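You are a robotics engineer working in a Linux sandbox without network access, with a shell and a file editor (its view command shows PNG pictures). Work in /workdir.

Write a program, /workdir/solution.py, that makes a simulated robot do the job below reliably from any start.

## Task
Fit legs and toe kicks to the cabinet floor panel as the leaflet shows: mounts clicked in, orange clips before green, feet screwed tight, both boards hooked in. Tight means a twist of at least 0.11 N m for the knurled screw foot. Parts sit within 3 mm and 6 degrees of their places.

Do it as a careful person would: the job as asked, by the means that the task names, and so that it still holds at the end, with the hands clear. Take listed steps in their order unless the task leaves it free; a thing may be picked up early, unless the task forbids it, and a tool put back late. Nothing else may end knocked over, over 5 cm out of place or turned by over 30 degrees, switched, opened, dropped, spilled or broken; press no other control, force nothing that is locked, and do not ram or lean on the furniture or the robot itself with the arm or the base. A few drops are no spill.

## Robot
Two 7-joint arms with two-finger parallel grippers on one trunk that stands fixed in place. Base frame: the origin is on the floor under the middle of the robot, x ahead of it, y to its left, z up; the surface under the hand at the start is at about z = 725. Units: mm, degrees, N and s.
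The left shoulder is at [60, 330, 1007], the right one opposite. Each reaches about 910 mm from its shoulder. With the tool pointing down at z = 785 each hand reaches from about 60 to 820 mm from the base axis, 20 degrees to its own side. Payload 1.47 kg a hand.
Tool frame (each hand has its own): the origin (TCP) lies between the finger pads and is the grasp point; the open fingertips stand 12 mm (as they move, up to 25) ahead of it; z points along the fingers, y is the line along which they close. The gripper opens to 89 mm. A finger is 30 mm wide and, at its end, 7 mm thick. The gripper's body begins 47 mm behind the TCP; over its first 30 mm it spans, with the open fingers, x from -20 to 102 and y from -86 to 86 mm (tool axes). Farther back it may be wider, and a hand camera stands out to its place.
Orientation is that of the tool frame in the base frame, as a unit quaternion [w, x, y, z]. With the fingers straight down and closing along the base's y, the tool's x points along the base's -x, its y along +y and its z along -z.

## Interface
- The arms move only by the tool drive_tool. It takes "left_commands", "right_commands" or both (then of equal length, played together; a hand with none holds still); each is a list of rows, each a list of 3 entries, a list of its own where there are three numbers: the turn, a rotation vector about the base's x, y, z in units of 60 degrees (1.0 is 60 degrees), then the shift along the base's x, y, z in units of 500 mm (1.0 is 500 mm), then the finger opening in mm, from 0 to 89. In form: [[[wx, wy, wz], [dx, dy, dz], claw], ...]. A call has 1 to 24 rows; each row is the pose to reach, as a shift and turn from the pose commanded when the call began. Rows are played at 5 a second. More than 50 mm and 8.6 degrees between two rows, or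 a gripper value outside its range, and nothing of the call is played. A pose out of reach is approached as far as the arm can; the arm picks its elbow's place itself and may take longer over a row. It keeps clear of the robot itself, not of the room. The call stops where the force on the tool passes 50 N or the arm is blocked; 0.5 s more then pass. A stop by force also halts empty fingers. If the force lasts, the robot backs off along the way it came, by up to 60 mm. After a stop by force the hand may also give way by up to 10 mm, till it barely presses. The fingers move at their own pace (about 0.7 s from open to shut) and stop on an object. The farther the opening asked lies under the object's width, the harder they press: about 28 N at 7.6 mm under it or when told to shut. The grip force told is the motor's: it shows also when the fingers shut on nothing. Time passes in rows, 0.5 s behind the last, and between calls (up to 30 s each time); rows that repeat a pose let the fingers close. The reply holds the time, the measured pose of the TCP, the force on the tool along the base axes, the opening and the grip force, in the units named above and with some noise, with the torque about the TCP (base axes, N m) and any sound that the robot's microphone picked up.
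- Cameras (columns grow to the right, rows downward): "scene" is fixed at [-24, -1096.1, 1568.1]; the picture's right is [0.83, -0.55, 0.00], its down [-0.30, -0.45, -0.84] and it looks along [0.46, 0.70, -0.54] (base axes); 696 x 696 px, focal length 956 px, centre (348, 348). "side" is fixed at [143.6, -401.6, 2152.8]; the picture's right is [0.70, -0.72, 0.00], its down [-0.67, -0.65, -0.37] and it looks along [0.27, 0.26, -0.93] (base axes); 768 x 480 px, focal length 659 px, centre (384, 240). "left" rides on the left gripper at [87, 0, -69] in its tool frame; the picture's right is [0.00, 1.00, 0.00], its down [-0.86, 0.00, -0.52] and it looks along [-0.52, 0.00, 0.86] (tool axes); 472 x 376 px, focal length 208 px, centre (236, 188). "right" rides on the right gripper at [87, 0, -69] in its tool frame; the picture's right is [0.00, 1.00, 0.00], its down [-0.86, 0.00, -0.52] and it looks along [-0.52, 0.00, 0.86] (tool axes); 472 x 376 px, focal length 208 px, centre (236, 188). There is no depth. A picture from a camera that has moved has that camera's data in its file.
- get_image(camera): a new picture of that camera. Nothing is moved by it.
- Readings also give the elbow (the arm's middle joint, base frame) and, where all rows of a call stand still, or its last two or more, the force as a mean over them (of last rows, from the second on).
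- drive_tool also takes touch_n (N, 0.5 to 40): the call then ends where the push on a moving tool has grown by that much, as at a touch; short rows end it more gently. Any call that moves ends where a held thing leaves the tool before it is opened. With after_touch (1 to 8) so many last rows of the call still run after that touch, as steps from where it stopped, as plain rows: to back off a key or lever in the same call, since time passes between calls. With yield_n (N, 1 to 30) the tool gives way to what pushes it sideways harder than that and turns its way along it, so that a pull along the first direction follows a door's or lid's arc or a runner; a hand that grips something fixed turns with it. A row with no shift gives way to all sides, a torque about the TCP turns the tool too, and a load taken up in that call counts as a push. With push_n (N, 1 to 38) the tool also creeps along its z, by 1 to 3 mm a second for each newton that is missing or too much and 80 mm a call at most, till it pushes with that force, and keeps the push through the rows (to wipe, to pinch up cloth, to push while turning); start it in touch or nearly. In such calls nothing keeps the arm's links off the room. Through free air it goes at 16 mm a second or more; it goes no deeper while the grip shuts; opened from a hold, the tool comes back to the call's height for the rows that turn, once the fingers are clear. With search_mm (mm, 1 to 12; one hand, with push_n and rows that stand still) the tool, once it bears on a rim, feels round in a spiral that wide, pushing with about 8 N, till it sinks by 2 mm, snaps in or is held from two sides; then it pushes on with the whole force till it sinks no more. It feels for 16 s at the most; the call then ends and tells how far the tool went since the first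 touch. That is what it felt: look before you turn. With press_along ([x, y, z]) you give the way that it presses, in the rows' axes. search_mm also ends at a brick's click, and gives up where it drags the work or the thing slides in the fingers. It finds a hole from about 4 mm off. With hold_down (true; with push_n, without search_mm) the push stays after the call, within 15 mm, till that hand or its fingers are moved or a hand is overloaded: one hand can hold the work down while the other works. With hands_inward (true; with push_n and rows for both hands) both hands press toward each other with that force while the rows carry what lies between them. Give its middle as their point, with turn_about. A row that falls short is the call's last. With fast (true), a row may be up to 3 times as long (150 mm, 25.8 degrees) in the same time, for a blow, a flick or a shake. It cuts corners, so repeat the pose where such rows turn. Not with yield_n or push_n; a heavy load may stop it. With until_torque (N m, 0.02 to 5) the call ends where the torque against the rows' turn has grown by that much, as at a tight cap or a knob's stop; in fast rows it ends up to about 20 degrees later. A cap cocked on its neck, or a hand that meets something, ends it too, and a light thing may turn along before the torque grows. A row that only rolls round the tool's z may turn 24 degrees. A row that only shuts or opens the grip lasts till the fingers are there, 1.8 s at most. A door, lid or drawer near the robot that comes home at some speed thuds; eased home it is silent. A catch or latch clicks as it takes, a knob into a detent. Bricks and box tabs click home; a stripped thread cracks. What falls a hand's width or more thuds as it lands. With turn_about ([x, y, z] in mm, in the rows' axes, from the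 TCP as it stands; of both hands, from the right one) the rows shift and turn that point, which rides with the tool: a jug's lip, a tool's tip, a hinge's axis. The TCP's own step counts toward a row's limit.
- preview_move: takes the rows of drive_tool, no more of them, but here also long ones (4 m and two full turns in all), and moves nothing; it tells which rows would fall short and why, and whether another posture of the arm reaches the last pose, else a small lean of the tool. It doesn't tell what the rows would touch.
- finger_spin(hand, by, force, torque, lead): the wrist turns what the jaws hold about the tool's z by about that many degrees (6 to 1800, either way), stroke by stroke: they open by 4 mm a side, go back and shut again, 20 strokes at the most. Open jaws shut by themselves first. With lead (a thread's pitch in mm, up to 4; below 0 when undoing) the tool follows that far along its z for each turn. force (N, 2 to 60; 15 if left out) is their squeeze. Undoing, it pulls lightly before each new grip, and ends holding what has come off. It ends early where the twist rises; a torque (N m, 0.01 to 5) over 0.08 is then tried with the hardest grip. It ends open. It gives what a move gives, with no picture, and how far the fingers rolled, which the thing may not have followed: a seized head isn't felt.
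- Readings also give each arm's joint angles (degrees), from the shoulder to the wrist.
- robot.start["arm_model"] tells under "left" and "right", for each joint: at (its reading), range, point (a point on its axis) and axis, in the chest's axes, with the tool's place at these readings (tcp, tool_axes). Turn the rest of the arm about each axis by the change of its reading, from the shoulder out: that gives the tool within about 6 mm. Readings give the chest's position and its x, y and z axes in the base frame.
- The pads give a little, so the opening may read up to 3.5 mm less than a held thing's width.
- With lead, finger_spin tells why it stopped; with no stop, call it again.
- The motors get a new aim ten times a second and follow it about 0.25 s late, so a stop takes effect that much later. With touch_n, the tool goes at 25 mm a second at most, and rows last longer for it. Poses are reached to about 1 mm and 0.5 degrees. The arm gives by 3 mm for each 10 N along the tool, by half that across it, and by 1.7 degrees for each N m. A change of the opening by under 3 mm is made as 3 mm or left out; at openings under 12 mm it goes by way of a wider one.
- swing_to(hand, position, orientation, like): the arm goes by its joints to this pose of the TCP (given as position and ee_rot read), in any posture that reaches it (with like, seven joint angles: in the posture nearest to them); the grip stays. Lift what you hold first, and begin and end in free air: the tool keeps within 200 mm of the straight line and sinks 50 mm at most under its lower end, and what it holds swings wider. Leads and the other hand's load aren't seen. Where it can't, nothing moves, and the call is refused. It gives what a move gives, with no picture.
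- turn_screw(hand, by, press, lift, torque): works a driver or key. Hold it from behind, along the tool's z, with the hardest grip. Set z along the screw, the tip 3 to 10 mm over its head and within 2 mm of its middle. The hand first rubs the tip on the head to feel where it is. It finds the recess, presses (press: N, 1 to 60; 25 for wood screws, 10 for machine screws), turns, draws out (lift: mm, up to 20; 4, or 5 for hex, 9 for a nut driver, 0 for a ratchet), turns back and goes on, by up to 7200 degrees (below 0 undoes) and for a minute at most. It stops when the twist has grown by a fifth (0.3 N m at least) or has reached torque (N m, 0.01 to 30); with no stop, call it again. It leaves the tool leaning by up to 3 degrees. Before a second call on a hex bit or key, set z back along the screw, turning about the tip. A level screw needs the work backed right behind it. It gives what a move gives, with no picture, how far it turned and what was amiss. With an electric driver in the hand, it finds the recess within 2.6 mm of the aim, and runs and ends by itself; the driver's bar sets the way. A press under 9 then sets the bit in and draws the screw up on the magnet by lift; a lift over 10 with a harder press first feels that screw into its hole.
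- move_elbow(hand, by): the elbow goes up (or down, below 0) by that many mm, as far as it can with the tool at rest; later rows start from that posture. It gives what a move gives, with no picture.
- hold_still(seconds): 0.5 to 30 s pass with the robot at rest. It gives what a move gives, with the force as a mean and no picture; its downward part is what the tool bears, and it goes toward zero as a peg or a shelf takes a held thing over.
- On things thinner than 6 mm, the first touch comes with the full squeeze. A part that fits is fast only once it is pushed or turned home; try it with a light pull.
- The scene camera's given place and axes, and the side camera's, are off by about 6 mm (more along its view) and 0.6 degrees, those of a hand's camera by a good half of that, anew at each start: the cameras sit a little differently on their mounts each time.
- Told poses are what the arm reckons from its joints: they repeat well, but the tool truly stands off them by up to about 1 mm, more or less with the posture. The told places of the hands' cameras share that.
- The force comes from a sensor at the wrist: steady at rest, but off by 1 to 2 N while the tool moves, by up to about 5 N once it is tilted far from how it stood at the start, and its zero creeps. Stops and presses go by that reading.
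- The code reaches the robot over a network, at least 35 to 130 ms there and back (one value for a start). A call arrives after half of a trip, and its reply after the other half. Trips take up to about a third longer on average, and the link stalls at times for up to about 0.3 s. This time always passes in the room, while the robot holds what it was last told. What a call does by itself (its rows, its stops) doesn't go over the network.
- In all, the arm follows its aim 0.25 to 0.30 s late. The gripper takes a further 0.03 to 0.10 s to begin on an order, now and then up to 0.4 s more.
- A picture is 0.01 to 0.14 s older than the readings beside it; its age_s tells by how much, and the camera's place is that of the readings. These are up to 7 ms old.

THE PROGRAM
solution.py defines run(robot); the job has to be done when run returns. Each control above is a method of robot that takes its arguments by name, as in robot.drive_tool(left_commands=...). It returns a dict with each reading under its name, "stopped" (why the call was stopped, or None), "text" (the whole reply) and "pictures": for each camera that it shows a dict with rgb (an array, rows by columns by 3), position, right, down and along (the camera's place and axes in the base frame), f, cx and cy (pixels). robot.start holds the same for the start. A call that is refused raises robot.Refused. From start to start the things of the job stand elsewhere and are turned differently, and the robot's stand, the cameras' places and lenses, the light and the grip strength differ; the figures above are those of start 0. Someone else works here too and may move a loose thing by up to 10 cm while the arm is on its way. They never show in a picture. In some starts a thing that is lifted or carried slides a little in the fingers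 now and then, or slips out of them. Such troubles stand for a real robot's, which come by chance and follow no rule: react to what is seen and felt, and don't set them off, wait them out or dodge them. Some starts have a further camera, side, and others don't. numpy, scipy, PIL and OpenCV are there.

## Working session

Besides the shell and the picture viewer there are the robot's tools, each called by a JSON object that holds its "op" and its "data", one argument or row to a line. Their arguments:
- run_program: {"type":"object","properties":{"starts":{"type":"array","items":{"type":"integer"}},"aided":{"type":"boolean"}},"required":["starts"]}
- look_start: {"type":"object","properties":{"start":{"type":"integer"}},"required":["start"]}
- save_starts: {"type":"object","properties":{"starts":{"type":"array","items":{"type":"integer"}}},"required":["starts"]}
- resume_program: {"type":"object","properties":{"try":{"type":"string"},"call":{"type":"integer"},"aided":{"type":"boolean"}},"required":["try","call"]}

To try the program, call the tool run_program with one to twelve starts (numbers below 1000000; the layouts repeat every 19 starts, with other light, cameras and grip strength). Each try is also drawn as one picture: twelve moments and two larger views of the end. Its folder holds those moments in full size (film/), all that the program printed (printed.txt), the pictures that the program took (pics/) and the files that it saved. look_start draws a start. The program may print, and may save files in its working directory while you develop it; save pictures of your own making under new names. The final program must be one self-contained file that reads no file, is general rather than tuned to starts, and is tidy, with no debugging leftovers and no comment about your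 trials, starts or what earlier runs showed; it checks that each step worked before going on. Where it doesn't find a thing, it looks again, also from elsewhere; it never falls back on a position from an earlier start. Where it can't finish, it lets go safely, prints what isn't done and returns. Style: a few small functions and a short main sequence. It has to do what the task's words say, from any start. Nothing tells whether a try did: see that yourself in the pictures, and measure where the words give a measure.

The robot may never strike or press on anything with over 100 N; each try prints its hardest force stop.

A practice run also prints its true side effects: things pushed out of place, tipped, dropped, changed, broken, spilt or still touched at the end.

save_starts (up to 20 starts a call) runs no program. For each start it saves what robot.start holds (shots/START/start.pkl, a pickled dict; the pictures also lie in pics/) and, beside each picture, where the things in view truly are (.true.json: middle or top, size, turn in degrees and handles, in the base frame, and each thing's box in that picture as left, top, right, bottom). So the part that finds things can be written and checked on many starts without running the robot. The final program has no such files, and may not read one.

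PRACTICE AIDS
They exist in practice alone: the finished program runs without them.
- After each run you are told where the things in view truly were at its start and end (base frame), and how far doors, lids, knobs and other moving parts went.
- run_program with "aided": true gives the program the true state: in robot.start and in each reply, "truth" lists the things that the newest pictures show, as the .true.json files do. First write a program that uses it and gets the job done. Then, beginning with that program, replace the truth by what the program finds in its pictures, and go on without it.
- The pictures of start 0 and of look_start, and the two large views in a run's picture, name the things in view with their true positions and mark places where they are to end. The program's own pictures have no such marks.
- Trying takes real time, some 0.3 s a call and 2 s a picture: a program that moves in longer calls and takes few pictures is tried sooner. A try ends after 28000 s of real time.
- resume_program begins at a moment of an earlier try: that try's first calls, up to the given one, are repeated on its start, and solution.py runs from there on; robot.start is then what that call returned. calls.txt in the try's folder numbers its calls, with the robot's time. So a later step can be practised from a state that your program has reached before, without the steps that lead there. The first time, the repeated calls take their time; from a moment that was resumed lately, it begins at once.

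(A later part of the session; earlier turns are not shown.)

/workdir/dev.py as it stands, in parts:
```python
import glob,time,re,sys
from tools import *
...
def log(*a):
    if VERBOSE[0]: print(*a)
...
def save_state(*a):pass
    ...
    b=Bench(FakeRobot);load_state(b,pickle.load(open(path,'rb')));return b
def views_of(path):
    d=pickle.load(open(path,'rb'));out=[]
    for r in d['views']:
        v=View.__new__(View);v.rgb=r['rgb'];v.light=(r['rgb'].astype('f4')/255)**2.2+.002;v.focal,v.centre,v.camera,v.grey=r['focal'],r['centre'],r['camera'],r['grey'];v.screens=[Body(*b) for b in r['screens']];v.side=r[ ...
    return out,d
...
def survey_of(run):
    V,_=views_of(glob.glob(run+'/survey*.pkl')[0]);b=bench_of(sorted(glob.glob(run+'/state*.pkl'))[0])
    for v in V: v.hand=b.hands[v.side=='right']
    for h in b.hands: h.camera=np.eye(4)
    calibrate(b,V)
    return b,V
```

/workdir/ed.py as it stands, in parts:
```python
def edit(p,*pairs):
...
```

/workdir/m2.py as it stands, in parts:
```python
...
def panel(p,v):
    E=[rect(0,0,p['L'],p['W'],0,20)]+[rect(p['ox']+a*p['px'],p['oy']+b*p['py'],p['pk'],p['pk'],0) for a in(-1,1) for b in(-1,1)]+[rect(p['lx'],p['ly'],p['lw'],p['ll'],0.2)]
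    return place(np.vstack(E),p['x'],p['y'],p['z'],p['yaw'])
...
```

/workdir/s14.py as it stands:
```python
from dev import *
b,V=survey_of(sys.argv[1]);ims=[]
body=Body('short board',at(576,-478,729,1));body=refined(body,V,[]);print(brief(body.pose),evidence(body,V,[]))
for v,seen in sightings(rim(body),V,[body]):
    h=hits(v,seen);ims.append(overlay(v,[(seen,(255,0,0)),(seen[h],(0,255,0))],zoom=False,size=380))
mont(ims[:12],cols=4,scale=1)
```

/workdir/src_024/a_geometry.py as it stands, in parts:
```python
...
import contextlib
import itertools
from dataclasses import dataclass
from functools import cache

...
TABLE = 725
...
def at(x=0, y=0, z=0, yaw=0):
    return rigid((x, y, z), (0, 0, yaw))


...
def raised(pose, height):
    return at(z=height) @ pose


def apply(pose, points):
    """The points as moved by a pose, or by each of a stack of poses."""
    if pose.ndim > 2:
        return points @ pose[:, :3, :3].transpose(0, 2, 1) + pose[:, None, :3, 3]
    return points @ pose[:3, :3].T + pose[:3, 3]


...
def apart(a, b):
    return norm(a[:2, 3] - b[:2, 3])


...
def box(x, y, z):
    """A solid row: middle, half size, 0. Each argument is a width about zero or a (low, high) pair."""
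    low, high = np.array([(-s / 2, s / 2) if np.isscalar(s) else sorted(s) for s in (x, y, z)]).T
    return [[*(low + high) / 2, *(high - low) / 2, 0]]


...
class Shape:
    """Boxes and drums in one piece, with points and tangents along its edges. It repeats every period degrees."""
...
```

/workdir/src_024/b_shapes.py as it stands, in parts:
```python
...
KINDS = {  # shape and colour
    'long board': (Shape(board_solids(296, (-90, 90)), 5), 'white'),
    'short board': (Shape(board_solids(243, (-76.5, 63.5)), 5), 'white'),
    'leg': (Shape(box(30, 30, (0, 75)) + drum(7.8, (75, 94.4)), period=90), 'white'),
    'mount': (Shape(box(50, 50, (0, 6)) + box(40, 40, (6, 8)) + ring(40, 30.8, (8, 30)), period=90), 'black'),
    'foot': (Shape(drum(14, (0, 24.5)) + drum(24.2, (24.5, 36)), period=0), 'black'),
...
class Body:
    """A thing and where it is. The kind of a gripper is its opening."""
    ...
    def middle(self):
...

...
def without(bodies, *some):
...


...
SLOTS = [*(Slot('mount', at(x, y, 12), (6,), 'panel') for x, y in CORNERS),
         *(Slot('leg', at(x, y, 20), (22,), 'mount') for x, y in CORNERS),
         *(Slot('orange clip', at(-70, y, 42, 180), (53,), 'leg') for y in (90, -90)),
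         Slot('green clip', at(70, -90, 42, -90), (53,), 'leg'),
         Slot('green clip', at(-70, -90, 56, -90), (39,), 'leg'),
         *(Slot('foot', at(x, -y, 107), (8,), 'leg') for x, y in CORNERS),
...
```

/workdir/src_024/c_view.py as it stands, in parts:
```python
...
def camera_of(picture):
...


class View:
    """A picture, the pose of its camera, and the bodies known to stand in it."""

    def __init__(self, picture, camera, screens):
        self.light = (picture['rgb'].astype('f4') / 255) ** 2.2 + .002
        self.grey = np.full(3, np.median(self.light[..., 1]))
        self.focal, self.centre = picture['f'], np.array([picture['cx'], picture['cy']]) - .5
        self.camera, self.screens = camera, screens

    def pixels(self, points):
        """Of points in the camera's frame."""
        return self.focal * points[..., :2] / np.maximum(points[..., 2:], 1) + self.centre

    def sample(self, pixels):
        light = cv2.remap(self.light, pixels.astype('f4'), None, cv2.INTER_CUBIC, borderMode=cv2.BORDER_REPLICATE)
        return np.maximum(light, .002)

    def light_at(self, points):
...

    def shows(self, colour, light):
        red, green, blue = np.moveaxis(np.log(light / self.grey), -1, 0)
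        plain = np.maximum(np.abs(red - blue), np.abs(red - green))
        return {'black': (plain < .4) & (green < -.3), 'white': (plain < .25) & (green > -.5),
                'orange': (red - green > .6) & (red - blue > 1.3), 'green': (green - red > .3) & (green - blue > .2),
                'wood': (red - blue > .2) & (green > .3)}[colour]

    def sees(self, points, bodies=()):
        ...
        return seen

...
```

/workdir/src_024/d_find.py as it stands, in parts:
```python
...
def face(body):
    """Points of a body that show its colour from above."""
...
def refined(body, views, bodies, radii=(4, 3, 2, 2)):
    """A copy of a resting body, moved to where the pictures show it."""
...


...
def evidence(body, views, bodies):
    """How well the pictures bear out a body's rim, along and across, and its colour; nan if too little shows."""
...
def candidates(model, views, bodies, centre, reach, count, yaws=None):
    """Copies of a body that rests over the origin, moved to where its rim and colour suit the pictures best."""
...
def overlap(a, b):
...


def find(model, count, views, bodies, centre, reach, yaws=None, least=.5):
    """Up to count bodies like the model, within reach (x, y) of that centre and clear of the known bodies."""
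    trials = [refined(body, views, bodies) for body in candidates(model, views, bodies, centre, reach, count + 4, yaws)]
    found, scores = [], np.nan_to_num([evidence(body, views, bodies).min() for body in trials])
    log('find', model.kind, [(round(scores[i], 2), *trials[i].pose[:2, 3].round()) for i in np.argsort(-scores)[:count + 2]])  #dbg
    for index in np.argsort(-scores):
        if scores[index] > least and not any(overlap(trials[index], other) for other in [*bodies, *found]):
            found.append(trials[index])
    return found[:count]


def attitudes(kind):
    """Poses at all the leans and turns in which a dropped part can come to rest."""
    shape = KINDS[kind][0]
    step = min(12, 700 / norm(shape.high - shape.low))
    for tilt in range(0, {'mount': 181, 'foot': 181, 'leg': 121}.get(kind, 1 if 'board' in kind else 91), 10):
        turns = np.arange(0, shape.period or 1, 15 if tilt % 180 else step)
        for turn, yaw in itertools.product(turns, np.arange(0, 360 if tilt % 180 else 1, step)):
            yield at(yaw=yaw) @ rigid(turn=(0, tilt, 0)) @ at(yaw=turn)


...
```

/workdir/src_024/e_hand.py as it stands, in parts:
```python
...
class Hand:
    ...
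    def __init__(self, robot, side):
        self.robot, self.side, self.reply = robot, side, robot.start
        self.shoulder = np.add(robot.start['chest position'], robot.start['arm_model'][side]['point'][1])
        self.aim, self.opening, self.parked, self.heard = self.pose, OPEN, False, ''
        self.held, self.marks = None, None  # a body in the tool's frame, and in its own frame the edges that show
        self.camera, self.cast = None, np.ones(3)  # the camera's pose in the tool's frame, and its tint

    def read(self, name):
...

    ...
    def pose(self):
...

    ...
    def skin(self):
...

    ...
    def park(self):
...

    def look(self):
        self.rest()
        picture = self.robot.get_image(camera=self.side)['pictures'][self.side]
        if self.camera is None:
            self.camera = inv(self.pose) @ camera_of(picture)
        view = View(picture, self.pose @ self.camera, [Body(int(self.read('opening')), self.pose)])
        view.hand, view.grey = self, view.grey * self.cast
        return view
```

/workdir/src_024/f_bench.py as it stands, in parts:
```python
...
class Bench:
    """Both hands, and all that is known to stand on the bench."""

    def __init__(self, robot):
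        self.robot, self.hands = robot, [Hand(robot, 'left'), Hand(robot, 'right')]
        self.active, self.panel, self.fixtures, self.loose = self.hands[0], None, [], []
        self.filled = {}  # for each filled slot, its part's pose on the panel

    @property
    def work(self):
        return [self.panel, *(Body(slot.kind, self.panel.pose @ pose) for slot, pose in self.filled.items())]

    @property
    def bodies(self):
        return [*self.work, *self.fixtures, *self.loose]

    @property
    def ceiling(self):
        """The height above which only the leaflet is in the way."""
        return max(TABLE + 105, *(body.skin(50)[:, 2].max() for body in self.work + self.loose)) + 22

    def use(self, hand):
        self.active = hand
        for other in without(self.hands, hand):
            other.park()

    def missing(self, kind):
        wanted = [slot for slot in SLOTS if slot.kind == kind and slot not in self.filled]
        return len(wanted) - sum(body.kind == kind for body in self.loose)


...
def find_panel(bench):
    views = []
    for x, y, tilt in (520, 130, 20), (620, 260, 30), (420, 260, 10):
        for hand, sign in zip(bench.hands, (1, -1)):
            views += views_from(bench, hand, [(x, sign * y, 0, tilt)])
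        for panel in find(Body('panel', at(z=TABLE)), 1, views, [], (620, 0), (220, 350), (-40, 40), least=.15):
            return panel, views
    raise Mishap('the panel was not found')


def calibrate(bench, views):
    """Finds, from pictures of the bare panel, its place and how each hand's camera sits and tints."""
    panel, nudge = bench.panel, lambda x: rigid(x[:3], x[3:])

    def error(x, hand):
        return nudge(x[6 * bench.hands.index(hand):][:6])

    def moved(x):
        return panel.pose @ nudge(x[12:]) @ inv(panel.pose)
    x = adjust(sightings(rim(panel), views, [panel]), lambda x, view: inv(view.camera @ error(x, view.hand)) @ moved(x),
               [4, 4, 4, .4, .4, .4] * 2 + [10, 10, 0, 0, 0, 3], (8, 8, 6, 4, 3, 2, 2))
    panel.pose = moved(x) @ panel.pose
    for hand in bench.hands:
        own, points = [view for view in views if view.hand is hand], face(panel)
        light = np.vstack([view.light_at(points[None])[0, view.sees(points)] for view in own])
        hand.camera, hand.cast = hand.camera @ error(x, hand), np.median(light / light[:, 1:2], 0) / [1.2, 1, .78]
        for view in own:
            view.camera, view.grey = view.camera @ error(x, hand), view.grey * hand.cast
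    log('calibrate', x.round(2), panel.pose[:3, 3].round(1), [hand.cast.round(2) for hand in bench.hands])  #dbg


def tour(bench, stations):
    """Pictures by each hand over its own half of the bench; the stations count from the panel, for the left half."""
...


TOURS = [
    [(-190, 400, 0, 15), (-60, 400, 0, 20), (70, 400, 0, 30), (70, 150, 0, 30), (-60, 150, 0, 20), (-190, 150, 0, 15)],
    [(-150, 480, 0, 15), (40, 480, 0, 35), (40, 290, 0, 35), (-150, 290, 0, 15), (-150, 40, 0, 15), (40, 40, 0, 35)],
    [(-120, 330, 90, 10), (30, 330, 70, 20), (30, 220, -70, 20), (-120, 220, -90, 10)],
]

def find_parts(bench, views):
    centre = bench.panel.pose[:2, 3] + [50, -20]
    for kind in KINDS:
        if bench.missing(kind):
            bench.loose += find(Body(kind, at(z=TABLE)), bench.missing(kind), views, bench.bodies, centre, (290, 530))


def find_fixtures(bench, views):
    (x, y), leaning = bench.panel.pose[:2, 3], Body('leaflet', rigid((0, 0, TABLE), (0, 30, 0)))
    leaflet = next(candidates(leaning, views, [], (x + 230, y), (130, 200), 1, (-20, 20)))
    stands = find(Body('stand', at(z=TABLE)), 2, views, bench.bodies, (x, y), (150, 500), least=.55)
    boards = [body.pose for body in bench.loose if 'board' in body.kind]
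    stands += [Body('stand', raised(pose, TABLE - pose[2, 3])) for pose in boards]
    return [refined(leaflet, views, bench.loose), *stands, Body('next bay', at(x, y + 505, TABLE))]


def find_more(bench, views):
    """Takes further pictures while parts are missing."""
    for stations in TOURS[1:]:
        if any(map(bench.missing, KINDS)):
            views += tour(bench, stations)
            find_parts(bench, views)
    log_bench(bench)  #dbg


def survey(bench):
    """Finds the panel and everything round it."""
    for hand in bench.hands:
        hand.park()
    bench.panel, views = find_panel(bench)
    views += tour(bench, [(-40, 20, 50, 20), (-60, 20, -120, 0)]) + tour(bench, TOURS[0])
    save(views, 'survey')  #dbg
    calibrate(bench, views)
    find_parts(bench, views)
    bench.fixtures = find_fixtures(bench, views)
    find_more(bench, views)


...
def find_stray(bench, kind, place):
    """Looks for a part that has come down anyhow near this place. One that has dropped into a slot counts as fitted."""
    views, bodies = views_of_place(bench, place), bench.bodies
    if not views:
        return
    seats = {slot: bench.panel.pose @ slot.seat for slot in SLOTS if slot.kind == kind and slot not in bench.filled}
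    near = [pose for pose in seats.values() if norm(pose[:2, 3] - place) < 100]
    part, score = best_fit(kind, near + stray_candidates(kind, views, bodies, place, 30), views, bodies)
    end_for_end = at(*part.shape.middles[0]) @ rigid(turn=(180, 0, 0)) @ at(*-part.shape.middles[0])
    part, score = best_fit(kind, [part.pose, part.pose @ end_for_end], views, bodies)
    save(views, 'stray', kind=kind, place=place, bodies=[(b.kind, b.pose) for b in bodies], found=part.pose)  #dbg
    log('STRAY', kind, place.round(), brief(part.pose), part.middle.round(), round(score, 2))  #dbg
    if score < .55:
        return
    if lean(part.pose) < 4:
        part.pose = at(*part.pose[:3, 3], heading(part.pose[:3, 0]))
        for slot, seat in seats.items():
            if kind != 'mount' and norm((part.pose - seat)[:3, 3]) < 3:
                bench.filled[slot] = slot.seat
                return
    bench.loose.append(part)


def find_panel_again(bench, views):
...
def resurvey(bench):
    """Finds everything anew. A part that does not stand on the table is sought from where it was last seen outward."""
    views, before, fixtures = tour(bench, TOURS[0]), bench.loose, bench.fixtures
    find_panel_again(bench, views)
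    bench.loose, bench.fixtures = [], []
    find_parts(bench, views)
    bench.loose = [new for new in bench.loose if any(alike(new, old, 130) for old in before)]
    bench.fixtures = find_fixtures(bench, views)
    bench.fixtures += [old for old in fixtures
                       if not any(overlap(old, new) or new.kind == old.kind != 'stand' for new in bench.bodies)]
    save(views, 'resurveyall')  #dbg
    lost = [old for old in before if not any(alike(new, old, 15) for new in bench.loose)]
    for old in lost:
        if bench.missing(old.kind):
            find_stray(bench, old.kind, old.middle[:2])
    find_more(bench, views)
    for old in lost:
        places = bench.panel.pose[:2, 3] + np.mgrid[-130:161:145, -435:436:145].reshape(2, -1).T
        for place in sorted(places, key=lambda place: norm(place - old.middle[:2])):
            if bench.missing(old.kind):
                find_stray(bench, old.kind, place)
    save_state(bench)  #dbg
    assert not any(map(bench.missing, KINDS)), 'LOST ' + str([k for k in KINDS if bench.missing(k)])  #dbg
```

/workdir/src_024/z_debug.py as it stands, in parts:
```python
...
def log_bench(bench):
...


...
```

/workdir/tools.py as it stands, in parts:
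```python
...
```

```bash
cd /workdir && cat s16.py; echo ------; cat s17.py; echo ------; cat s8.py; echo -----; cat build.py; cat mock.py; ls runs
```

```text
from dev import *
import collections
D=[]
for run in sorted(glob.glob('runs/0[12][0-9]_start*')):
    if not glob.glob(run+'/survey*') or int(run[5:8])<17: continue
    try: b,V=survey_of(run)
    except Exception as e: print(run,e);continue
    if '105' in run: b.loose.append(refined(Body('short board',at(576,-478,729,1)),V,[]))
    boards=[x for x in b.loose if 'board' in x.kind]
    for h in b.hands:
        own=[v for v in V if v.hand is h];fing=[]
        for v in own:
            p=apply(v.screens[0].pose,Shape(box(20,(46,52),(-15,8))+box(20,(-52,-46),(-15,8)),1000).skin(3));fing.append(v.light_at(p[None])[0])
        groups={'board':boards,'leg':[x for x in b.loose if x.kind=='leg'],'black':[x for x in b.loose if x.kind in('foot','mount')],'panel':[b.panel],'stand':[x for x in b.fixtures if x.kind=='stand'],'green':[x for x in b.loose if x.kind=='green clip'],'orange':[x for x in b.loose if x.kind=='orange clip']}
        d={'run':run,'fing':fing}
        for g,bodies in groups.items():
            L=[np.c_[l:=v.light_at(face(x)[None])[0,v.sees(face(x),without(boards,x))],np.full(len(l),v.grey[1])] for x in bodies for v in own]
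            if sum(map(len,L))>100: d[g]=np.vstack(L)[::3]
        d['table']=np.vstack([np.c_[l:=v.light[40:200,60:-60].reshape(-1,3)[::150],np.full(len(l),v.grey[1])] for v in own]);D.append(d)
pickle.dump(D,open('/tmp/col.pkl','wb'));print(len(D))
------
import pickle,numpy as np
D=pickle.load(open('/tmp/col.pkl','rb'))
for name,n,k in ('first',1,0),('first',1,.5),('first',1,.8),('first',1,1),('all',99,.8):
    print(name,k)
    for g in 'board','leg','black','panel','stand','table','green','orange':
        v=[]
        for d in D:
            if g in d:
                F=np.vstack(d['fing'][:n]);c=np.log(np.median(F/F[:,1:2],0)/[1.06,1,.92]);L=d[g][:,:3]
                x=np.log(L)-c*(1-k*L[:,1:2]);v.append(np.median(np.c_[x[:,0]-x[:,2],x[:,0]-x[:,1],x[:,1]-np.log(d[g][:,3])],0))
        print('  ',g,*np.percentile(v,[0,5,50,95,100],axis=0).round(2).T)
------
from dev import *
import collections
vals=collections.defaultdict(list)
for f in sorted(glob.glob('runs/0[12]*_start*/after*.pkl')):
    if int(f[5:8])<19: continue
    V,d=views_of(f);v=V[0];slot=SLOTS[d['slot']]
    sts=sorted(glob.glob(f[:f.rindex('/')]+'/state*.pkl'));st=[s for s in sts if s[-8:-4]<=f[-8:-4]][-1]
    b=bench_of(st);b.filled={s:b.filled.get(s,s.seat) for s in SLOTS[:d['slot']+1]}
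    trueness(b,v)
    *o,p=b.work;now=refined(p,[v],o);e=evidence(now,[v],o)
    vals['present',slot.kind].append((e[0]+e[1],e[2],apart(now.pose,p.pose),f))
    for s in SLOTS[d['slot']+1:]:
        if 'board' not in s.kind and (apart(s.seat,slot.seat)<1 and (s.host==slot.kind or 'clip' in slot.kind) or s.kind==slot.kind=='mount'):
            p=Body(s.kind,b.panel.pose@s.seat);now=refined(p,[v],b.work);e=evidence(now,[v],b.work)
            vals['absent',s.kind].append((e[0]+e[1],e[2],apart(now.pose,p.pose),f))
for k,v in sorted(vals.items(),key=lambda kv:kv[0][::-1]):
    a=np.array([x[:3] for x in v]);print(k,len(v),'nan',np.isnan(a[:,0]).sum(),*np.nanpercentile(a,[0,5,50,95,100],axis=0).round(2).T)
print(sorted(vals['present','foot'])[:3],sorted(vals['present','leg'])[:3])
-----
import glob,sys,re
# build.py [extra.py | final]
arg=sys.argv[1] if len(sys.argv)>1 else None
parts=[open(f).read() for f in sorted(glob.glob('/workdir/src/*.py')) if not(arg=='final' and 'debug' in f)]
s=''.join(parts)
if arg=='final': s=''.join(l for l in s.splitlines(True) if not l.rstrip().endswith('#dbg'))
else:
    if arg: s+='\n\n'+open(arg).read()
    s+='\n\nmain = run\n\n\ndef run(robot):\n    debug_run(robot, main)\n'
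compile(s,'solution.py','exec')
open('/workdir/solution.py','w').write(s);print(len(s.splitlines()),'lines')
from dev import *
import traceback,os
class Mock:
    """Ideal arms, blank pictures; checks the row limits."""
    Refused=type('Refused',(Exception,),{})
    def __init__(s):
        s.start=start(0);s.cmd={};s.open={'left':88,'right':88};s.twist=0;s.turned=0;s.n=0;s.t=0;s.width=40
    def reply(s,**k):
        s.n+=1;r=dict(stopped=None,text='',time_s=s.t,pictures={})
        for h,P in s.cmd.items():
            r.update({h+'_position':list(P[:3,3]),h+'_ee_rot':list(np.roll(Rotation.from_matrix(P[:3,:3]).as_quat(),1)),h+'_opening':s.open[h],h+'_wrist_force':[0,0,0.],h+'_wrist_torque':[0,0,0.],h+'_joint angles':[0.]*7,h+'_grip_force':28})
        return r|k
    def hold_still(s,seconds): s.t+=seconds+.5;return s.reply()
    def preview_move(s,**k):
        rows=next(iter(k.values()));assert 1<=len(rows)<=24,len(rows);json.dumps(k);return s.reply()
    def swing_to(s,hand,position,orientation,like):
        P=at(*position);P[:3,:3]=Rotation.from_quat(np.roll(orientation,-1)).as_matrix();s.cmd[hand]=P;s.t+=1;return s.reply()
    def get_image(s,camera):
        C=s.cmd[camera]@rigid((87,0,-69))@np.array([[0,-.857,-.515,0],[1,0,0,0],[0,-.515,.857,0],[0,0,0,1]])
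        return s.reply(pictures={camera:dict(rgb=np.full((376,472,3),120,'u1'),position=C[:3,3],right=C[:3,0],down=C[:3,1],along=C[:3,2],f=208,cx=236,cy=188)})
    def drive_tool(s,**k):
        json.dumps(k);more={}
        for h in('left','right'):
            rows=k.get(h+'_commands')
            if not rows: continue
            assert len(rows)<=24;f=3 if k.get('fast') else 1;w0=np.zeros(3);d0=np.zeros(3);P0=s.cmd[h]
            for w,d,o in rows:
                w,d=np.array(w)*60,np.array(d)*500
                assert norm(d-d0)<=50*f and norm(w-w0)<=8.6*f and 0<=o<=89,(norm(d-d0),norm(w-w0),o)
                w0,d0=w,d
            P=rigid(turn=w)@P0;P[:3,3]=P0[:3,3]+d;s.t+=.2*len(rows)+.7
            if 'touch_n' in k and sys._getframe(3).f_code.co_name=='set_down': P[2,3]+=12
            if 'touch_n' in k and sys._getframe(3).f_code.co_name=='sink' and len(rows)<24: P[2,3]+=8
            s.cmd[h]=P;s.open[h]=o if o>0 else s.width
            if 'push_n' in k: more['heard']='snap'
            if 'until_torque' in k:
                s.turned+=norm(w)
                if s.turned>2160:
                    more['stopped']='torque';s.twist+=1
                    if s.twist==2: s.turned=s.twist=0
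        return s.reply(**more)
def go(run):
    R=Mock();b=Bench(R);load_state(b,pickle.load(open(sorted(glob.glob(run+'/state*'))[0],'rb')))
    for h in b.hands: R.cmd[h.side]=h.aim.copy()
    for h in b.hands: h.rest()
    o=[run[-2:],'L%d'%(int(run.split('start')[1])%19),str([k for k in KINDS if b.missing(k)] or '')]
    def lg(*a):
        if a[0]=='MOVE': R.width=a[6];o.append(f'{a[4][0].upper()}{a[5]}'+('>' if a[7] is None else '')+(f'({a[8]:.0f})' if a[8]>6 else ''))
        if a[0]=='SWEEP': R.width=49;o.append(f'[{a[1][0]}{a[2]}:{a[3]}]')
        if a[0]=='route' and os.environ.get('RT'): print(o[-1],*a[1:])
        if a[0]=='MISHAP': o.append(f'!{a[1]}')
    import dev;G=dev.__dict__;G['evidence']=evidence;G['hits']=lambda v,e:np.ones(len(e),bool);G['log']=lg;G['resurvey']=lambda *a:None
    try:
        for slot in SLOTS: fill(b,slot)
        for h in b.hands: h.park()
    except Exception: o.append(traceback.format_exc()[-300:])
    print(*o,R.n,round(R.t),'cpu',round(time.process_time()))
ev=evidence
def evidence(*a): ev(*a);return np.ones(3)
def print_(*a):pass
for r in sys.argv[1:]: go(r)
002_start0
003_start0
004_start0
005_start0
006_start0
007_start0
008_start0
009_start0
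010_start1
010_start2
010_start6
010_start9
011_start19
011_start22
011_start23
011_start24
011_start26
011_start27
011_start29
011_start30
011_start31
011_start32
011_start33
011_start35
012_start26
012_start27
013_start27
014_start38
014_start40
015_start39
015_start41
015_start42
015_start43
015_start44
015_start45
015_start46
015_start47
015_start48
015_start49
015_start50
015_start51
016_start57
016_start62
016_start64
017_start65
017_start66
017_start67
017_start68
017_start69
017_start70
017_start71
017_start72
017_start73
017_start74
017_start75
017_start76
018_start0
019_start77
019_start78
019_start79
019_start80
019_start81
019_start82
019_start83
019_start84
020_start85
020_start86
020_start87
020_start88
020_start89
020_start90
020_start91
020_start92
021_start100
021_start101
021_start102
021_start103
021_start93
021_start94
021_start95
021_start96
021_start97
021_start98
021_start99
022_start94
023_start94
024_start104
024_start105
024_start106
024_start107
024_start108
024_start109
024_start110
024_start111
024_start112
024_start113
024_start114
024_start115
```

```bash
cd /workdir && cat > /tmp/e.py <<'EOF'
from ed import edit
edit('src/c_view.py',
('''    """A picture, the pose of its camera, and the bodies known to stand in it."""

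    def __init__(self, picture, camera, screens):
        self.light = (picture['rgb'].astype('f4') / 255) ** 2.2 + .002
        self.grey = np.full(3, np.median(self.light[..., 1]))
        self.focal, self.centre = picture['f'], np.array([picture['cx'], picture['cy']]) - .5
        self.camera, self.screens = camera, screens
''','''    """A hand's picture, the pose of its camera, and the bodies known to stand in it."""

    def __init__(self, picture, hand):
        self.light = (picture['rgb'].astype('f4') / 255) ** 2.2 + .002
        self.grey = np.median(self.light[..., 1])
        self.focal, self.centre = picture['f'], np.array([picture['cx'], picture['cy']]) - .5
        self.hand, self.camera = hand, hand.pose @ hand.camera
        self.screens = [Body(int(hand.read('opening')), hand.pose)]
'''),
('''    def shows(self, colour, light):
        red, green, blue = np.moveaxis(np.log(light / self.grey), -1, 0)
        plain = np.maximum(np.abs(red - blue), np.abs(red - green))
        return {'black': (plain < .4) & (green < -.3), 'white': (plain < .25) & (green > -.5),
                'orange': (red - green > .6) & (red - blue > 1.3), 'green': (green - red > .3) & (green - blue > .2),
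                'wood': (red - blue > .2) & (green > .3)}[colour]
''','''    def cast(self):
        """The camera's tint, from how it shows the grey of the open fingers."""
        fingers = Shape(box(20, (46, 52), (-15, 8)) + box(20, (-52, -46), (-15, 8)), 1000).skin(3)
        light = self.light_at(apply(self.screens[0].pose, fingers)[None])[0]
        return np.log(np.median(light / light[:, 1:2], 0) / [1.06, 1, .92])

    def shows(self, colour, light):
        """Where the light is of that colour. The camera's tint fades where the picture is washed out."""
        red, green, blue = np.moveaxis(np.log(light / self.grey) - self.hand.cast * (1 - .8 * light[..., 1:2]), -1, 0)
        plain = np.maximum(np.abs(red - blue), np.abs(red - green))
        return {'black': (plain < .4) & (green < -.3), 'white': (plain < .3) & (green > -.5),
                'orange': (red - green > .5) & (red - blue > 1), 'green': (green - red > .25) & (green - blue > .15),
                'wood': (red - blue > .1) & (green > .3)}[colour]
'''))
edit('src/e_hand.py',
('''        self.camera, self.cast = None, np.ones(3)  #''','''        self.camera, self.cast = None, None  #'''),
('''        if self.camera is None:
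            self.camera = inv(self.pose) @ camera_of(picture)
        view = View(picture, self.pose @ self.camera, [Body(int(self.read('opening')), self.pose)])
        view.hand, view.grey = self, view.grey * self.cast
        return view
''','''        if self.camera is None:
            self.camera = inv(self.pose) @ camera_of(picture)
            self.cast = View(picture, self).cast()
        return View(picture, self)
'''))
edit('src/f_bench.py',
('''its place and how each hand's camera sits and tints."""''','''its place and how each hand's camera sits."""'''),
('''    for hand in bench.hands:
        own, points = [view for view in views if view.hand is hand], face(panel)
        light = np.vstack([view.light_at(points[None])[0, view.sees(points)] for view in own])
        hand.camera, hand.cast = hand.camera @ error(x, hand), np.median(light / light[:, 1:2], 0) / [1.2, 1, .78]
        for view in own:
            view.camera, view.grey = view.camera @ error(x, hand), view.grey * hand.cast
''','''    for hand in bench.hands:
        hand.camera = hand.camera @ error(x, hand)
    for view in views:
        view.camera = view.camera @ error(x, view.hand)
'''))
edit('dev.py',
('''def views_of(path):
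    d=pickle.load(open(path,'rb'));out=[]
''','''@cache
def casts_of(run):
    f=glob.glob(run+'/survey*.pkl');out={}
    for v in (views_of(f[0],False)[0] if f else []): out.setdefault(v.side,v.cast())
    return out
def views_of(path,cast=True):
    d=pickle.load(open(path,'rb'));out=[]
'''),
('''r['camera'],r['grey'];''','''r['camera'],np.median(v.light[...,1]);v.hand=types.SimpleNamespace(cast=casts_of(path[:path.rindex('/')]).get(r['side'],np.zeros(3)) if cast else 0);'''),
('''import glob,time''','''import types,glob,time'''),
('''    for v in V: v.hand=b.hands[v.side=='right']
''','''    for v in V: b.hands[v.side=='right'].cast=v.hand.cast;v.hand=b.hands[v.side=='right']
'''))
EOF
PYTHONPATH=. python3 /tmp/e.py && python3 s14.py runs/024_start105 && (timeout 560 python3 s10.py 'runs/02[014]_start*' leg long_board short_board > /tmp/o1.txt 2>&1 & timeout 560 python3 s10.py 'runs/02[014]_start*' foot mount orange_clip green_clip > /tmp/o2.txt 2>&1; wait; cat /tmp/o1.txt /tmp/o2.txt)
```

```text
[ 576.6 -478.1  728.5    1.2    0. ] [0.94183865 0.85915493 1.95055821]
leg true [(0.73, '021_start99'), (0.74, '021_start103'), (0.75, '021_start98'), (0.75, '024_start109')] 
   false [(0.43, '021_start94', 916.0, 113.0), (0.38, '021_start100', 887.0, -268.0), (0.36, '020_start89', 903.0, -70.0), (0.33, '024_start113', 912.0, 66.0)]
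long board true [(0.72, '020_start88'), (0.73, '024_start112'), (0.75, '020_start90'), (0.75, '020_start91')] 
   false [(0.64, '024_start106', 592.0, -445.0), (0.61, '021_start96', 583.0, -512.0), (0.59, '020_start90', 572.0, -474.0), (0.58, '024_start109', 573.0, -473.0)]
short board true [(0.63, '020_start92'), (0.65, '024_start113'), (0.66, '021_start99'), (0.71, '021_start100')] 
   false [(0.86, '024_start105', 576.0, -470.0), (0,), (0,), (0,)]
foot true [(0.46, '024_start106'), (0.47, '024_start114'), (0.49, '024_start106'), (0.56, '021_start98')] 
   false [(0.42, '021_start100', 452.0, 198.0), (0.4, '020_start88', 563.0, 365.0), (0.09, '024_start107', 576.0, -544.0), (0.06, '024_start113', 555.0, -582.0)]
mount true [(0.72, '021_start99'), (0.76, '021_start99'), (0.77, '020_start87'), (0.77, '021_start99')] 
   false [(0.43, '021_start98', 779.0, -493.0), (0.42, '021_start95', 435.0, -449.0), (0.4, '021_start100', 456.0, -310.0), (0.4, '020_start90', 503.0, -583.0)]
orange clip true [(0.66, '024_start105'), (0.83, '021_start97'), (0.85, '024_start106'), (0.86, '020_start86')] 
   false [(0.29, '020_start90', 554.0, 271.0), (0.28, '024_start109', 580.0, 272.0), (0.07, '024_start113', 716.0, -284.0), (0.06, '021_start94', 716.0, -284.0)]
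green clip true [(0.63, '020_start88'), (0.74, '024_start107'), (0.74, '024_start114'), (0.76, '021_start95')] 
   false [(0.53, '024_start105', 819.0, -639.0), (0,), (0,), (0,)]
```

```bash
cd /workdir && grep -h "find" runs/024_start106/log.txt | head -20; grep -h "find" runs/024_start114/log.txt | head -14; cat > s18.py <<'EOF'
from dev import *
for run in sys.argv[2:]:
    b,V=survey_of(run)
    for t in b.loose:
        if t.kind==sys.argv[1].replace('_',' '):
            o=without(b.bodies,t);x=refined(t,V,o);print(run,t.pose[:2,3].round(),evidence(x,V,o).round(2),len(V))
EOF
python3 s18.py foot runs/024_start106 runs/024_start114 runs/021_start98; python3 s18.py green_clip runs/020_start88 runs/024_start105
```

```text
  11   17.7 find panel [(0.66, 588.0, -46.0), (0.35, 622.0, -46.0), (0.3, 588.0, -12.0)]
  79   85.0 find long board [(0.85, 676.0, 351.0), (0.64, 594.0, -453.0), (0.49, 676.0, 351.0)]
  79   85.0 find short board [(0.81, 620.0, -446.0), (0.49, 638.0, -441.0), (0.47, 620.0, -446.0)]
  79   85.0 find leg [(0.91, 789.0, 158.0), (0.89, 867.0, 177.0), (0.87, 706.0, 206.0), (0.85, 765.0, -15.0), (0.36, 910.0, 57.0), (0.24, 853.0, -42.0)]
  79   85.0 find mount [(0.91, 450.0, 170.0), (0.9, 441.0, 276.0), (0.9, 546.0, 160.0), (0.88, 625.0, 195.0), (0.4, 448.0, -374.0), (0.37, 496.0, -260.0)]
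  79   85.0 find foot [(0.75, 498.0, -256.0), (0.61, 637.0, -342.0), (0.51, 449.0, -372.0), (0.45, 522.0, -343.0), (0.41, 615.0, 175.0), (0.4, 470.0, 155.0)]
  79   85.0 find orange clip [(0.97, 650.0, -237.0), (0.85, 881.0, -399.0), (0.73, 650.0, -237.0), (0.59, 881.0, -399.0)]
  79   85.0 find green clip [(0.95, 725.0, -275.0), (0.95, 770.0, -350.0), (0.77, 770.0, -350.0), (0.7, 725.0, -276.0)]
  79   85.0 find stand [(0.27, 453.0, 60.0), (0.23, 454.0, -159.0), (0.13, 453.0, -97.0), (0.13, 453.0, 20.0)]
 129  156.6 find foot [(0.59, 522.0, -343.0), (0.38, 458.0, 266.0), (0.36, 471.0, 164.0)]
  11   16.9 find panel [(0.65, 588.0, -52.0), (0.26, 587.0, -16.0), (0.23, 588.0, -73.0)]
  79   86.7 find long board [(0.85, 582.0, 332.0), (0.49, 582.0, 332.0), (0.45, 613.0, -423.0)]
  79   86.7 find short board [(0.83, 639.0, -424.0), (0.47, 639.0, -424.0), (0.35, 616.0, -423.0)]
  79   86.7 find leg [(0.89, 711.0, 158.0), (0.84, 727.0, 228.0), (0.81, 503.0, 385.0), (0.75, 565.0, 415.0), (0.28, 852.0, -92.0), (0.27, 849.0, -53.0)]
  79   86.7 find mount [(0.9, 625.0, 249.0), (0.84, 468.0, 143.0), (0.83, 539.0, 152.0), (0.78, 443.0, 253.0), (0.41, 505.0, 146.0), (0.28, 437.0, -449.0)]
  79   86.7 find foot [(0.75, 665.0, -267.0), (0.73, 546.0, -339.0), (0.67, 561.0, -500.0), (0.48, 435.0, -449.0), (0.38, 452.0, 224.0), (0.23, 667.0, -512.0)]
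  79   86.7 find orange clip [(0.97, 761.0, -139.0), (0.95, 448.0, -312.0), (0.71, 761.0, -139.0), (0.66, 448.0, -312.0)]
  79   86.7 find green clip [(0.97, 837.0, -362.0), (0.75, 837.0, -362.0), (0.74, 674.0, -529.0), (0.62, 809.0, -351.0)]
  79   86.7 find stand [(0.25, 453.0, 60.0), (0.19, 453.0, -159.0), (0.07, 453.0, -126.0), (0.07, 453.0, -104.0)]
 129  158.4 find foot [(0.58, 435.0, -450.0), (0.4, 449.0, 225.0), (0.25, 475.0, 116.0)]
 242  297.9 find long board [(0.84, 582.0, 332.0), (0.51, 582.0, 332.0), (0.46, 612.0, -423.0)]
 242  297.9 find short board [(0.82, 639.0, -424.0), (0.55, 639.0, -424.0), (0.3, 617.0, -424.0)]
 242  297.9 find leg [(0.92, 711.0, 158.0), (0.88, 503.0, 386.0), (0.87, 727.0, 229.0), (0.78, 565.0, 416.0), (0.39, 807.0, 113.0), (0.27, 802.0, -78.0)]
 242  297.9 find mount [(0.88, 625.0, 249.0), (0.7, 430.0, 205.0), (0.29, 544.0, -341.0), (0.27, 434.0, -447.0)]
runs/024_start106 [ 498. -256.] [0.78 0.75 1.47] 18
runs/024_start106 [ 637. -342.] [0.61 0.78 1.63] 18
runs/024_start106 [ 449. -372.] [0.7 0.5 1.4] 18
runs/024_start106 [ 522. -343.] [0.75 0.46 1.42] 18
runs/024_start114 [ 665. -267.] [0.75 0.8  1.61] 18
runs/024_start114 [ 546. -339.] [0.73 0.75 1.47] 18
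runs/024_start114 [ 561. -500.] [0.63 0.64 1.38] 18
runs/024_start114 [ 435. -450.] [0.8  0.47 1.38] 18
runs/021_start98 [ 456. -388.] [0.84 0.74 1.52] 18
runs/021_start98 [ 567. -304.] [0.76 0.79 1.57] 18
runs/021_start98 [ 390. -264.] [0.78 0.75 1.63] 18
runs/021_start98 [ 777. -492.] [0.54 0.74 1.58] 18
runs/020_start88 [ 773. -316.] [0.96 0.96 1.92] 18
runs/020_start88 [ 574. -557.] [0.63 0.91 1.89] 18
runs/024_start105 [ 763. -459.] [0.95 0.99 1.85] 18
runs/024_start105 [ 751. -534.] [0.87 0.92 1.49] 18
```

```bash
cd /workdir && grep -l LOST runs/*/log.txt; for k in "long board" "short board"; do for f in runs/0{17,19,20,21,24}_*/log.txt; do grep -h "find $k" $f | head -1 | sed 's/.*find//' | python3 -c "
import sys,re
l=sys.stdin.read();t=eval(l[l.index('['):]);o=[x for x in t if abs(x[2]-t[0][2])>100]
print(round(t[0][0]-(o[0][0] if o else 0),2),t[0][0],'$f')"; done | sort -n | head -6; echo; done
```

```text
runs/019_start78/log.txt
runs/019_start81/log.txt
runs/019_start82/log.txt
runs/019_start84/log.txt
runs/020_start89/log.txt
runs/024_start105/log.txt
0.12 0.75 runs/020_start90/log.txt
0.17 0.76 runs/017_start70/log.txt
0.2 0.79 runs/017_start71/log.txt
0.21 0.85 runs/024_start106/log.txt
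0.23 0.78 runs/019_start77/log.txt
0.24 0.79 runs/019_start81/log.txt

0.2 0.2 runs/024_start105/log.txt
0.41 0.74 runs/019_start80/log.txt
0.44 0.72 runs/021_start99/log.txt
0.47 0.85 runs/024_start109/log.txt
0.6 0.6 runs/017_start74/log.txt
0.63 0.63 runs/020_start92/log.txt
```

```bash
cd /workdir && cat > /tmp/e.py <<'EOF'
from ed import edit
edit('src/a_geometry.py',('import itertools\n','import itertools\nfrom collections import Counter\n'))
edit('src/c_view.py',("""'wood': (red - blue > .1) & (green > .3)}""","""'wood': ((red - blue > .1) | (light[..., 1] > .9)) & (green > .3)}"""))
s=open('src/d_find.py').read()
a=s.index('def find(model');b=s.index('def attitudes')
s=s[:a]+'''def find(wanted, views, bodies, centre, reach, yaws=None, least=.5):
    """Up to so many bodies of each kind, within reach (x, y) of that centre and clear of the known bodies."""
    trials = [refined(body, views, bodies) for kind, count in wanted.items()
              for body in candidates(Body(kind, at(z=TABLE)), views, bodies, centre, reach, count + 4, yaws)]
    found, scores = [], {body: np.nan_to_num(evidence(body, views, bodies).min()) for body in trials}
    log('find', [(b.kind, round(scores[b], 2), *b.pose[:2, 3].round()) for b in sorted(trials, key=scores.get, reverse=True)[:sum(wanted.values()) + 2]])  #dbg
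    for body in sorted(trials, key=scores.get, reverse=True):
        needed = wanted[body.kind] > sum(other.kind == body.kind for other in found)
        if needed and scores[body] > least and not any(overlap(body, other) for other in [*bodies, *found]):
            found.append(body)
    return found


'''+s[b:]
open('src/d_find.py','w').write(s)
edit('src/f_bench.py',
('''    def use(self, hand):
        self.active = hand
        for other in without(self.hands, hand):
            other.park()

    def missing(self, kind):
        wanted = [slot for slot in SLOTS if slot.kind == kind and slot not in self.filled]
        return len(wanted) - sum(body.kind == kind for body in self.loose)
''','''    @property
    def missing(self):
        """How many parts of each kind are needed and not found."""
        needed = Counter(slot.kind for slot in SLOTS if slot not in self.filled)
        return needed - Counter(part.kind for part in self.loose)

    def use(self, hand):
        self.active = hand
        for other in without(self.hands, hand):
            other.park()

    def add(self, part):
        """Notes a part that has been found. A board stands in a stand."""
        self.loose.append(part)
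        if 'board' in part.kind:
            self.fixtures.append(Body('stand', raised(part.pose, TABLE - part.pose[2, 3])))
'''),
("find(Body('panel', at(z=TABLE)), 1, views,","find({'panel': 1}, views,"),
('''def find_parts(bench, views):
    centre = bench.panel.pose[:2, 3] + [50, -20]
    for kind in KINDS:
        if bench.missing(kind):
            bench.loose += find(Body(kind, at(z=TABLE)), bench.missing(kind), views, bench.bodies, centre, (290, 530))
''','''def find_missing(bench, views, family, least):
    wanted = {kind: count for kind, count in bench.missing.items() if family in kind}
    return find(wanted, views, bench.bodies, bench.panel.pose[:2, 3] + [50, -20], (290, 530), least=least)


def find_parts(bench, views):
    """Tall parts come first, as they hide the others."""
    for family in 'board', 'leg', 'mount', 'foot', 'clip':
        for part in find_missing(bench, views, family, .5):
            bench.add(part)
'''),
('''    stands = find(Body('stand', at(z=TABLE)), 2, views, bench.bodies, (x, y), (150, 500), least=.55)
    boards = [body.pose for body in bench.loose if 'board' in body.kind]
    stands += [Body('stand', raised(pose, TABLE - pose[2, 3])) for pose in boards]
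    return [refined(leaflet, views, bench.loose), *stands, Body('next bay', at(x, y + 505, TABLE))]
''','''    bench.fixtures += find({'stand': 2}, views, bench.bodies, (x, y), (150, 500), least=.55)
    bench.fixtures += [refined(leaflet, views, bench.loose), Body('next bay', at(x, y + 505, TABLE))]
'''),
('''def find_more(bench, views):
    """Takes further pictures while parts are missing."""
    for stations in TOURS[1:]:
        if any(map(bench.missing, KINDS)):
            views += tour(bench, stations)
            find_parts(bench, views)
    log_bench(bench)  #dbg
''','''def find_more(bench, views, lost=()):
    """While parts are missing, takes further pictures, and then combs the bench from the likeliest places outward."""
    for stations in TOURS[1:]:
        if bench.missing:
            views += tour(bench, stations)
            find_parts(bench, views)
    places = bench.panel.pose[:2, 3] + np.mgrid[-130:161:145, -435:436:145].reshape(2, -1).T
    for guess in [*lost, *find_missing(bench, views, '', -1)]:
        for place in sorted([guess.middle[:2], *places], key=lambda place: norm(place - guess.middle[:2])):
            if bench.missing[guess.kind]:
                find_stray(bench, guess.kind, place)
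    log_bench(bench)  #dbg
    if bench.missing:
        raise LookupError(f'a {min(bench.missing)} is nowhere to be seen')
'''),
('''    find_parts(bench, views)
    bench.fixtures = find_fixtures(bench, views)
    find_more(bench, views)
''','''    find_parts(bench, views)
    find_fixtures(bench, views)
    find_more(bench, views)
'''),
('''                return
    bench.loose.append(part)
''','''                return
    bench.add(part)
'''),
('''    bench.fixtures = find_fixtures(bench, views)
    bench.fixtures += [old''','''    find_fixtures(bench, views)
    bench.fixtures += [old'''),
('''        if bench.missing(old.kind):
            find_stray(bench, old.kind, old.middle[:2])
    find_more(bench, views)
    for old in lost:
        places = bench.panel.pose[:2, 3] + np.mgrid[-130:161:145, -435:436:145].reshape(2, -1).T
        for place in sorted(places, key=lambda place: norm(place - old.middle[:2])):
            if bench.missing(old.kind):
                find_stray(bench, old.kind, place)
    save_state(bench)  #dbg
    assert not any(map(bench.missing, KINDS)), 'LOST ' + str([k for k in KINDS if bench.missing(k)])  #dbg
''','''        if bench.missing[old.kind]:
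            find_stray(bench, old.kind, old.middle[:2])
    find_more(bench, views, lost)
'''))
edit('mock.py',("str([k for k in KINDS if b.missing(k)] or '')","str(b.missing or '')"))
EOF
PYTHONPATH=. python3 /tmp/e.py && grep -n "missing" src/*.py && cat > s19.py <<'EOF'
from dev import *
import dev
for run in sorted(glob.glob(sys.argv[1]))[int(sys.argv[2])::2]:
    b,V=survey_of(run);truth=b.loose;fx=b.fixtures;b.loose,b.fixtures=[],[];L=[]
    dev.__dict__['log']=lambda *a:L.append(a) if a[0]=='find' else None
    P=find({'panel':1},V[:2],[],(620,0),(220,350),(-40,40),least=.15)
    find_parts(b,V);find_fixtures(b,V)
    odd=[(p.kind,*p.middle.round()) for p in b.loose if not any(t.kind==p.kind and norm(t.middle-p.middle)<4 for t in truth)]
    print(run[5:],'panel',[round(apart(p.pose,b.panel.pose)) for p in P],[x[1] for x in L[0][1][:2]],'boards',[(x[0][0],x[1]) for x in L[1][1]],'missing',dict(b.missing),'odd',odd,'stands',sum(f.kind=='stand' for f in b.fixtures),L[-1][1][0][1],flush=True)
EOF
(timeout 570 python3 s19.py 'runs/02[014]_start*' 0 > /tmp/o1.txt 2>&1 & timeout 570 python3 s19.py 'runs/02[014]_start*' 1 > /tmp/o2.txt 2>&1; wait; cat /tmp/o1.txt /tmp/o2.txt)
```

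```text
src/f_bench.py:27:    def missing(self):
src/f_bench.py:102:def find_missing(bench, views, family, least):
src/f_bench.py:103:    wanted = {kind: count for kind, count in bench.missing.items() if family in kind}
src/f_bench.py:110:        for part in find_missing(bench, views, family, .5):
src/f_bench.py:122:    """While parts are missing, takes further pictures, and then combs the bench from the likeliest places outward."""
src/f_bench.py:124:        if bench.missing:
src/f_bench.py:128:    for guess in [*lost, *find_missing(bench, views, '', -1)]:
src/f_bench.py:130:            if bench.missing[guess.kind]:
src/f_bench.py:133:    if bench.missing:
src/f_bench.py:134:        raise LookupError(f'a {min(bench.missing)} is nowhere to be seen')
src/f_bench.py:203:        if bench.missing[old.kind]:
020_start85 panel [0] [0.97, 0.38] boards [('l', 0.8), ('s', 0.79), ('s', 0.62), ('s', 0.43)] missing {} odd [] stands 2 0.28
020_start87 panel [0] [0.94, 0.27] boards [('l', 0.86), ('s', 0.77), ('l', 0.57), ('l', 0.56)] missing {} odd [] stands 2 0.21
020_start89 panel [0] [0.98, 0.4] boards [('l', 0.85), ('s', 0.76), ('s', 0.53), ('l', 0.49)] missing {} odd [] stands 2 0.58
020_start91 panel [0] [0.98, 0.19] boards [('s', 0.84), ('l', 0.75), ('l', 0.57), ('s', 0.51)] missing {} odd [] stands 3 0.93
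021_start100 panel [0] [0.97, 0.35] boards [('l', 0.78), ('s', 0.71), ('l', 0.54), ('l', 0.49)] missing {} odd [] stands 3 0.76
021_start102 panel [0] [0.96, 0.28] boards [('l', 0.82), ('s', 0.78), ('s', 0.61), ('l', 0.59)] missing {} odd [] stands 3 0.89
021_start93 panel [0] [0.93, 0.32] boards [('l', 0.78), ('s', 0.75), ('l', 0.52), ('l', 0.49)] missing {} odd [] stands 4 0.89
021_start95 panel [0] [0.95, 0.36] boards [('s', 0.89), ('l', 0.84), ('l', 0.53), ('l', 0.53)] missing {} odd [] stands 2 0.3
021_start97 panel [0] [0.98, 0.37] boards [('s', 0.85), ('l', 0.77), ('l', 0.57), ('s', 0.51)] missing {} odd [] stands 2 0.62
021_start99 panel [1] [0.96, 0.3] boards [('l', 0.78), ('l', 0.49), ('l', 0.42), ('l', 0.36)] missing {'short board': 1} odd [] stands 2 0.93
024_start105 panel [0] [0.97, 0.32] boards [('s', 0.86), ('l', 0.81), ('s', 0.57), ('l', 0.51)] missing {} odd [('short board', 576.0, -470.0, 778.0)] stands 2 0.23
024_start107 panel [0] [0.97, 0.34] boards [('s', 0.85), ('l', 0.84), ('l', 0.48), ('s', 0.47)] missing {} odd [] stands 3 0.92
024_start109 panel [0] [0.95, 0.24] boards [('s', 0.84), ('l', 0.77), ('l', 0.59), ('s', 0.58)] missing {} odd [] stands 3 0.94
020_start86 panel [0] [0.99, 0.38] boards [('l', 0.78), ('s', 0.72), ('l', 0.57), ('l', 0.51)] missing {} odd [] stands 2 0.3
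020_start88 panel [0] [0.99, 0.29] boards [('s', 0.78), ('l', 0.72), ('l', 0.46), ('s', 0.44)] missing {} odd [] stands 3 0.86
020_start90 panel [0] [0.98, 0.35] boards [('s', 0.81), ('l', 0.75), ('l', 0.59), ('s', 0.58)] missing {} odd [] stands 3 0.92
020_start92 panel [0] [0.98, 0.38] boards [('l', 0.83), ('s', 0.63), ('s', 0.54), ('l', 0.54)] missing {} odd [] stands 3 0.89
021_start101 panel [0] [0.98, 0.27] boards [('l', 0.84), ('s', 0.82), ('l', 0.52), ('l', 0.52)] missing {} odd [] stands 2 0.27
021_start103 panel [0] [0.97, 0.37] boards [('s', 0.83), ('l', 0.78), ('s', 0.64), ('l', 0.56)] missing {} odd [] stands 3 0.59
021_start94 panel [0] [0.99, 0.3] boards [('l', 0.89), ('s', 0.77), ('s', 0.53), ('s', 0.47)] missing {} odd [] stands 2 0.33
021_start96 panel [0] [0.96, 0.31] boards [('l', 0.86), ('s', 0.79), ('l', 0.61), ('s', 0.49)] missing {} odd [] stands 3 0.93
021_start98 panel [0] [0.98, 0.44] boards [('l', 0.87), ('s', 0.78), ('l', 0.56), ('s', 0.55)] missing {} odd [] stands 2 0.31
024_start104 panel [0] [0.93, 0.33] boards [('l', 0.78), ('s', 0.44), ('l', 0.41), ('s', 0.38)] missing {'short board': 1} odd [] stands 1 0.24
024_start106 panel [0] [0.97, 0.4] boards [('l', 0.85), ('s', 0.82), ('l', 0.64), ('l', 0.49)] missing {'foot': 2} odd [] stands 2 0.27
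024_start108 panel [0] [0.99, 0.44] boards [('s', 0.81), ('l', 0.81), ('s', 0.58), ('l', 0.57)] missing {} odd [] stands 2 0.53
024_start110 panel [0] [0.99, 0.34] boards [('l', 0.84), ('s', 0.84), ('s', 0.58), ('l', 0.48)] missing {} odd [] stands 3 0.9
```

```bash
cd /workdir && sed -i "s/    for family in 'board', 'leg', 'mount', 'foot', 'clip':/    for family in 'board', 'board', 'leg', 'mount', 'foot', 'clip':/; s/\"\"\"Tall parts come first, as they hide the others.\"\"\"/\"\"\"The boards come first, and twice, as they hide the other parts and each other.\"\"\"/" src/f_bench.py && cat > s20.py <<'EOF'
from dev import *
out=[]
for run in sorted(glob.glob(sys.argv[1]))[int(sys.argv[2])::2]:
    b,V=survey_of(run);truth=b.loose;fx=b.fixtures
    if '105' in run: continue
    centre = b.panel.pose[:2, 3] + [50, -20]
    for kind in 'leg','mount','foot':
        own=[t for t in truth if t.kind==kind]
        bodies=[b.panel,*[t for t in truth if list(KINDS).index(t.kind)<list(KINDS).index(kind)],*[f for f in fx if f.kind=='stand']]
        for x in candidates(Body(kind,at(z=TABLE)),V,bodies,centre,(290,530),len(own)+4):
            x=refined(x,V,bodies);e=np.nan_to_num(evidence(x,V,bodies))
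            if any(norm(x.middle-t.middle)<6 for t in own): out.append((kind,1,e,run,x.middle))
            elif not any(overlap(x,o) for o in own+bodies): out.append((kind,0,e,run,x.middle))
    pickle.dump(out,open(f'/tmp/ev{sys.argv[2]}.pkl','wb'))
EOF
(timeout 570 python3 s20.py 'runs/0[12][01479]_start*' 0 > /tmp/o1.txt 2>&1 & timeout 570 python3 s20.py 'runs/0[12][01479]_start*' 1 > /tmp/o2.txt 2>&1; wait; tail -3 /tmp/o1.txt /tmp/o2.txt)
```

```text
tail: option used in invalid context -- 3
```

```bash
cd /workdir && cat /tmp/o1.txt /tmp/o2.txt | tail -5; cat > s21.py <<'EOF'
import pickle,numpy as np
D=sum((pickle.load(open(f'/tmp/ev{i}.pkl','rb')) for i in (0,1)),[]);print(len({d[3] for d in D}))
for name,f in ('min',lambda e:e.min()),('mean',lambda e:min(e[:2].mean(),e[2])),('mix',lambda e:min(e[:2].mean(),e[2],e[:2].min()+.1)):
    for k in 'leg','mount','foot':
        t=sorted(round(float(f(d[2])),2) for d in D if d[0]==k and d[1]);x=sorted(round(float(f(d[2])),2) for d in D if d[0]==k and not d[1])[::-1]
        print(name,k,len(t),t[:8],x[:8])
EOF
python3 s21.py
```

```text
        ~~~~~~~~~^^^^^
  File "/workdir/dev.py", line 34, in survey_of
    V,_=views_of(glob.glob(run+'/survey*.pkl')[0]);b=bench_of(sorted(glob.glob(run+'/state*.pkl'))[0])
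                 ~~~~~~~~~~~~~~~~~~~~~~~~~~~~~^^^
IndexError: list index out of rangeTraceback (most recent call last):
  File "/workdir/s21.py", line 2, in <module>
    D=sum((pickle.load(open(f'/tmp/ev{i}.pkl','rb')) for i in (0,1)),[]);print(len({d[3] for d in D}))
  File "/workdir/s21.py", line 2, in <genexpr>
    D=sum((pickle.load(open(f'/tmp/ev{i}.pkl','rb')) for i in (0,1)),[]);print(len({d[3] for d in D}))
                       ~~~~^^^^^^^^^^^^^^^^^^^^^^^^
FileNotFoundError: [Errno 2] No such file or directory: '/tmp/ev0.pkl'
```

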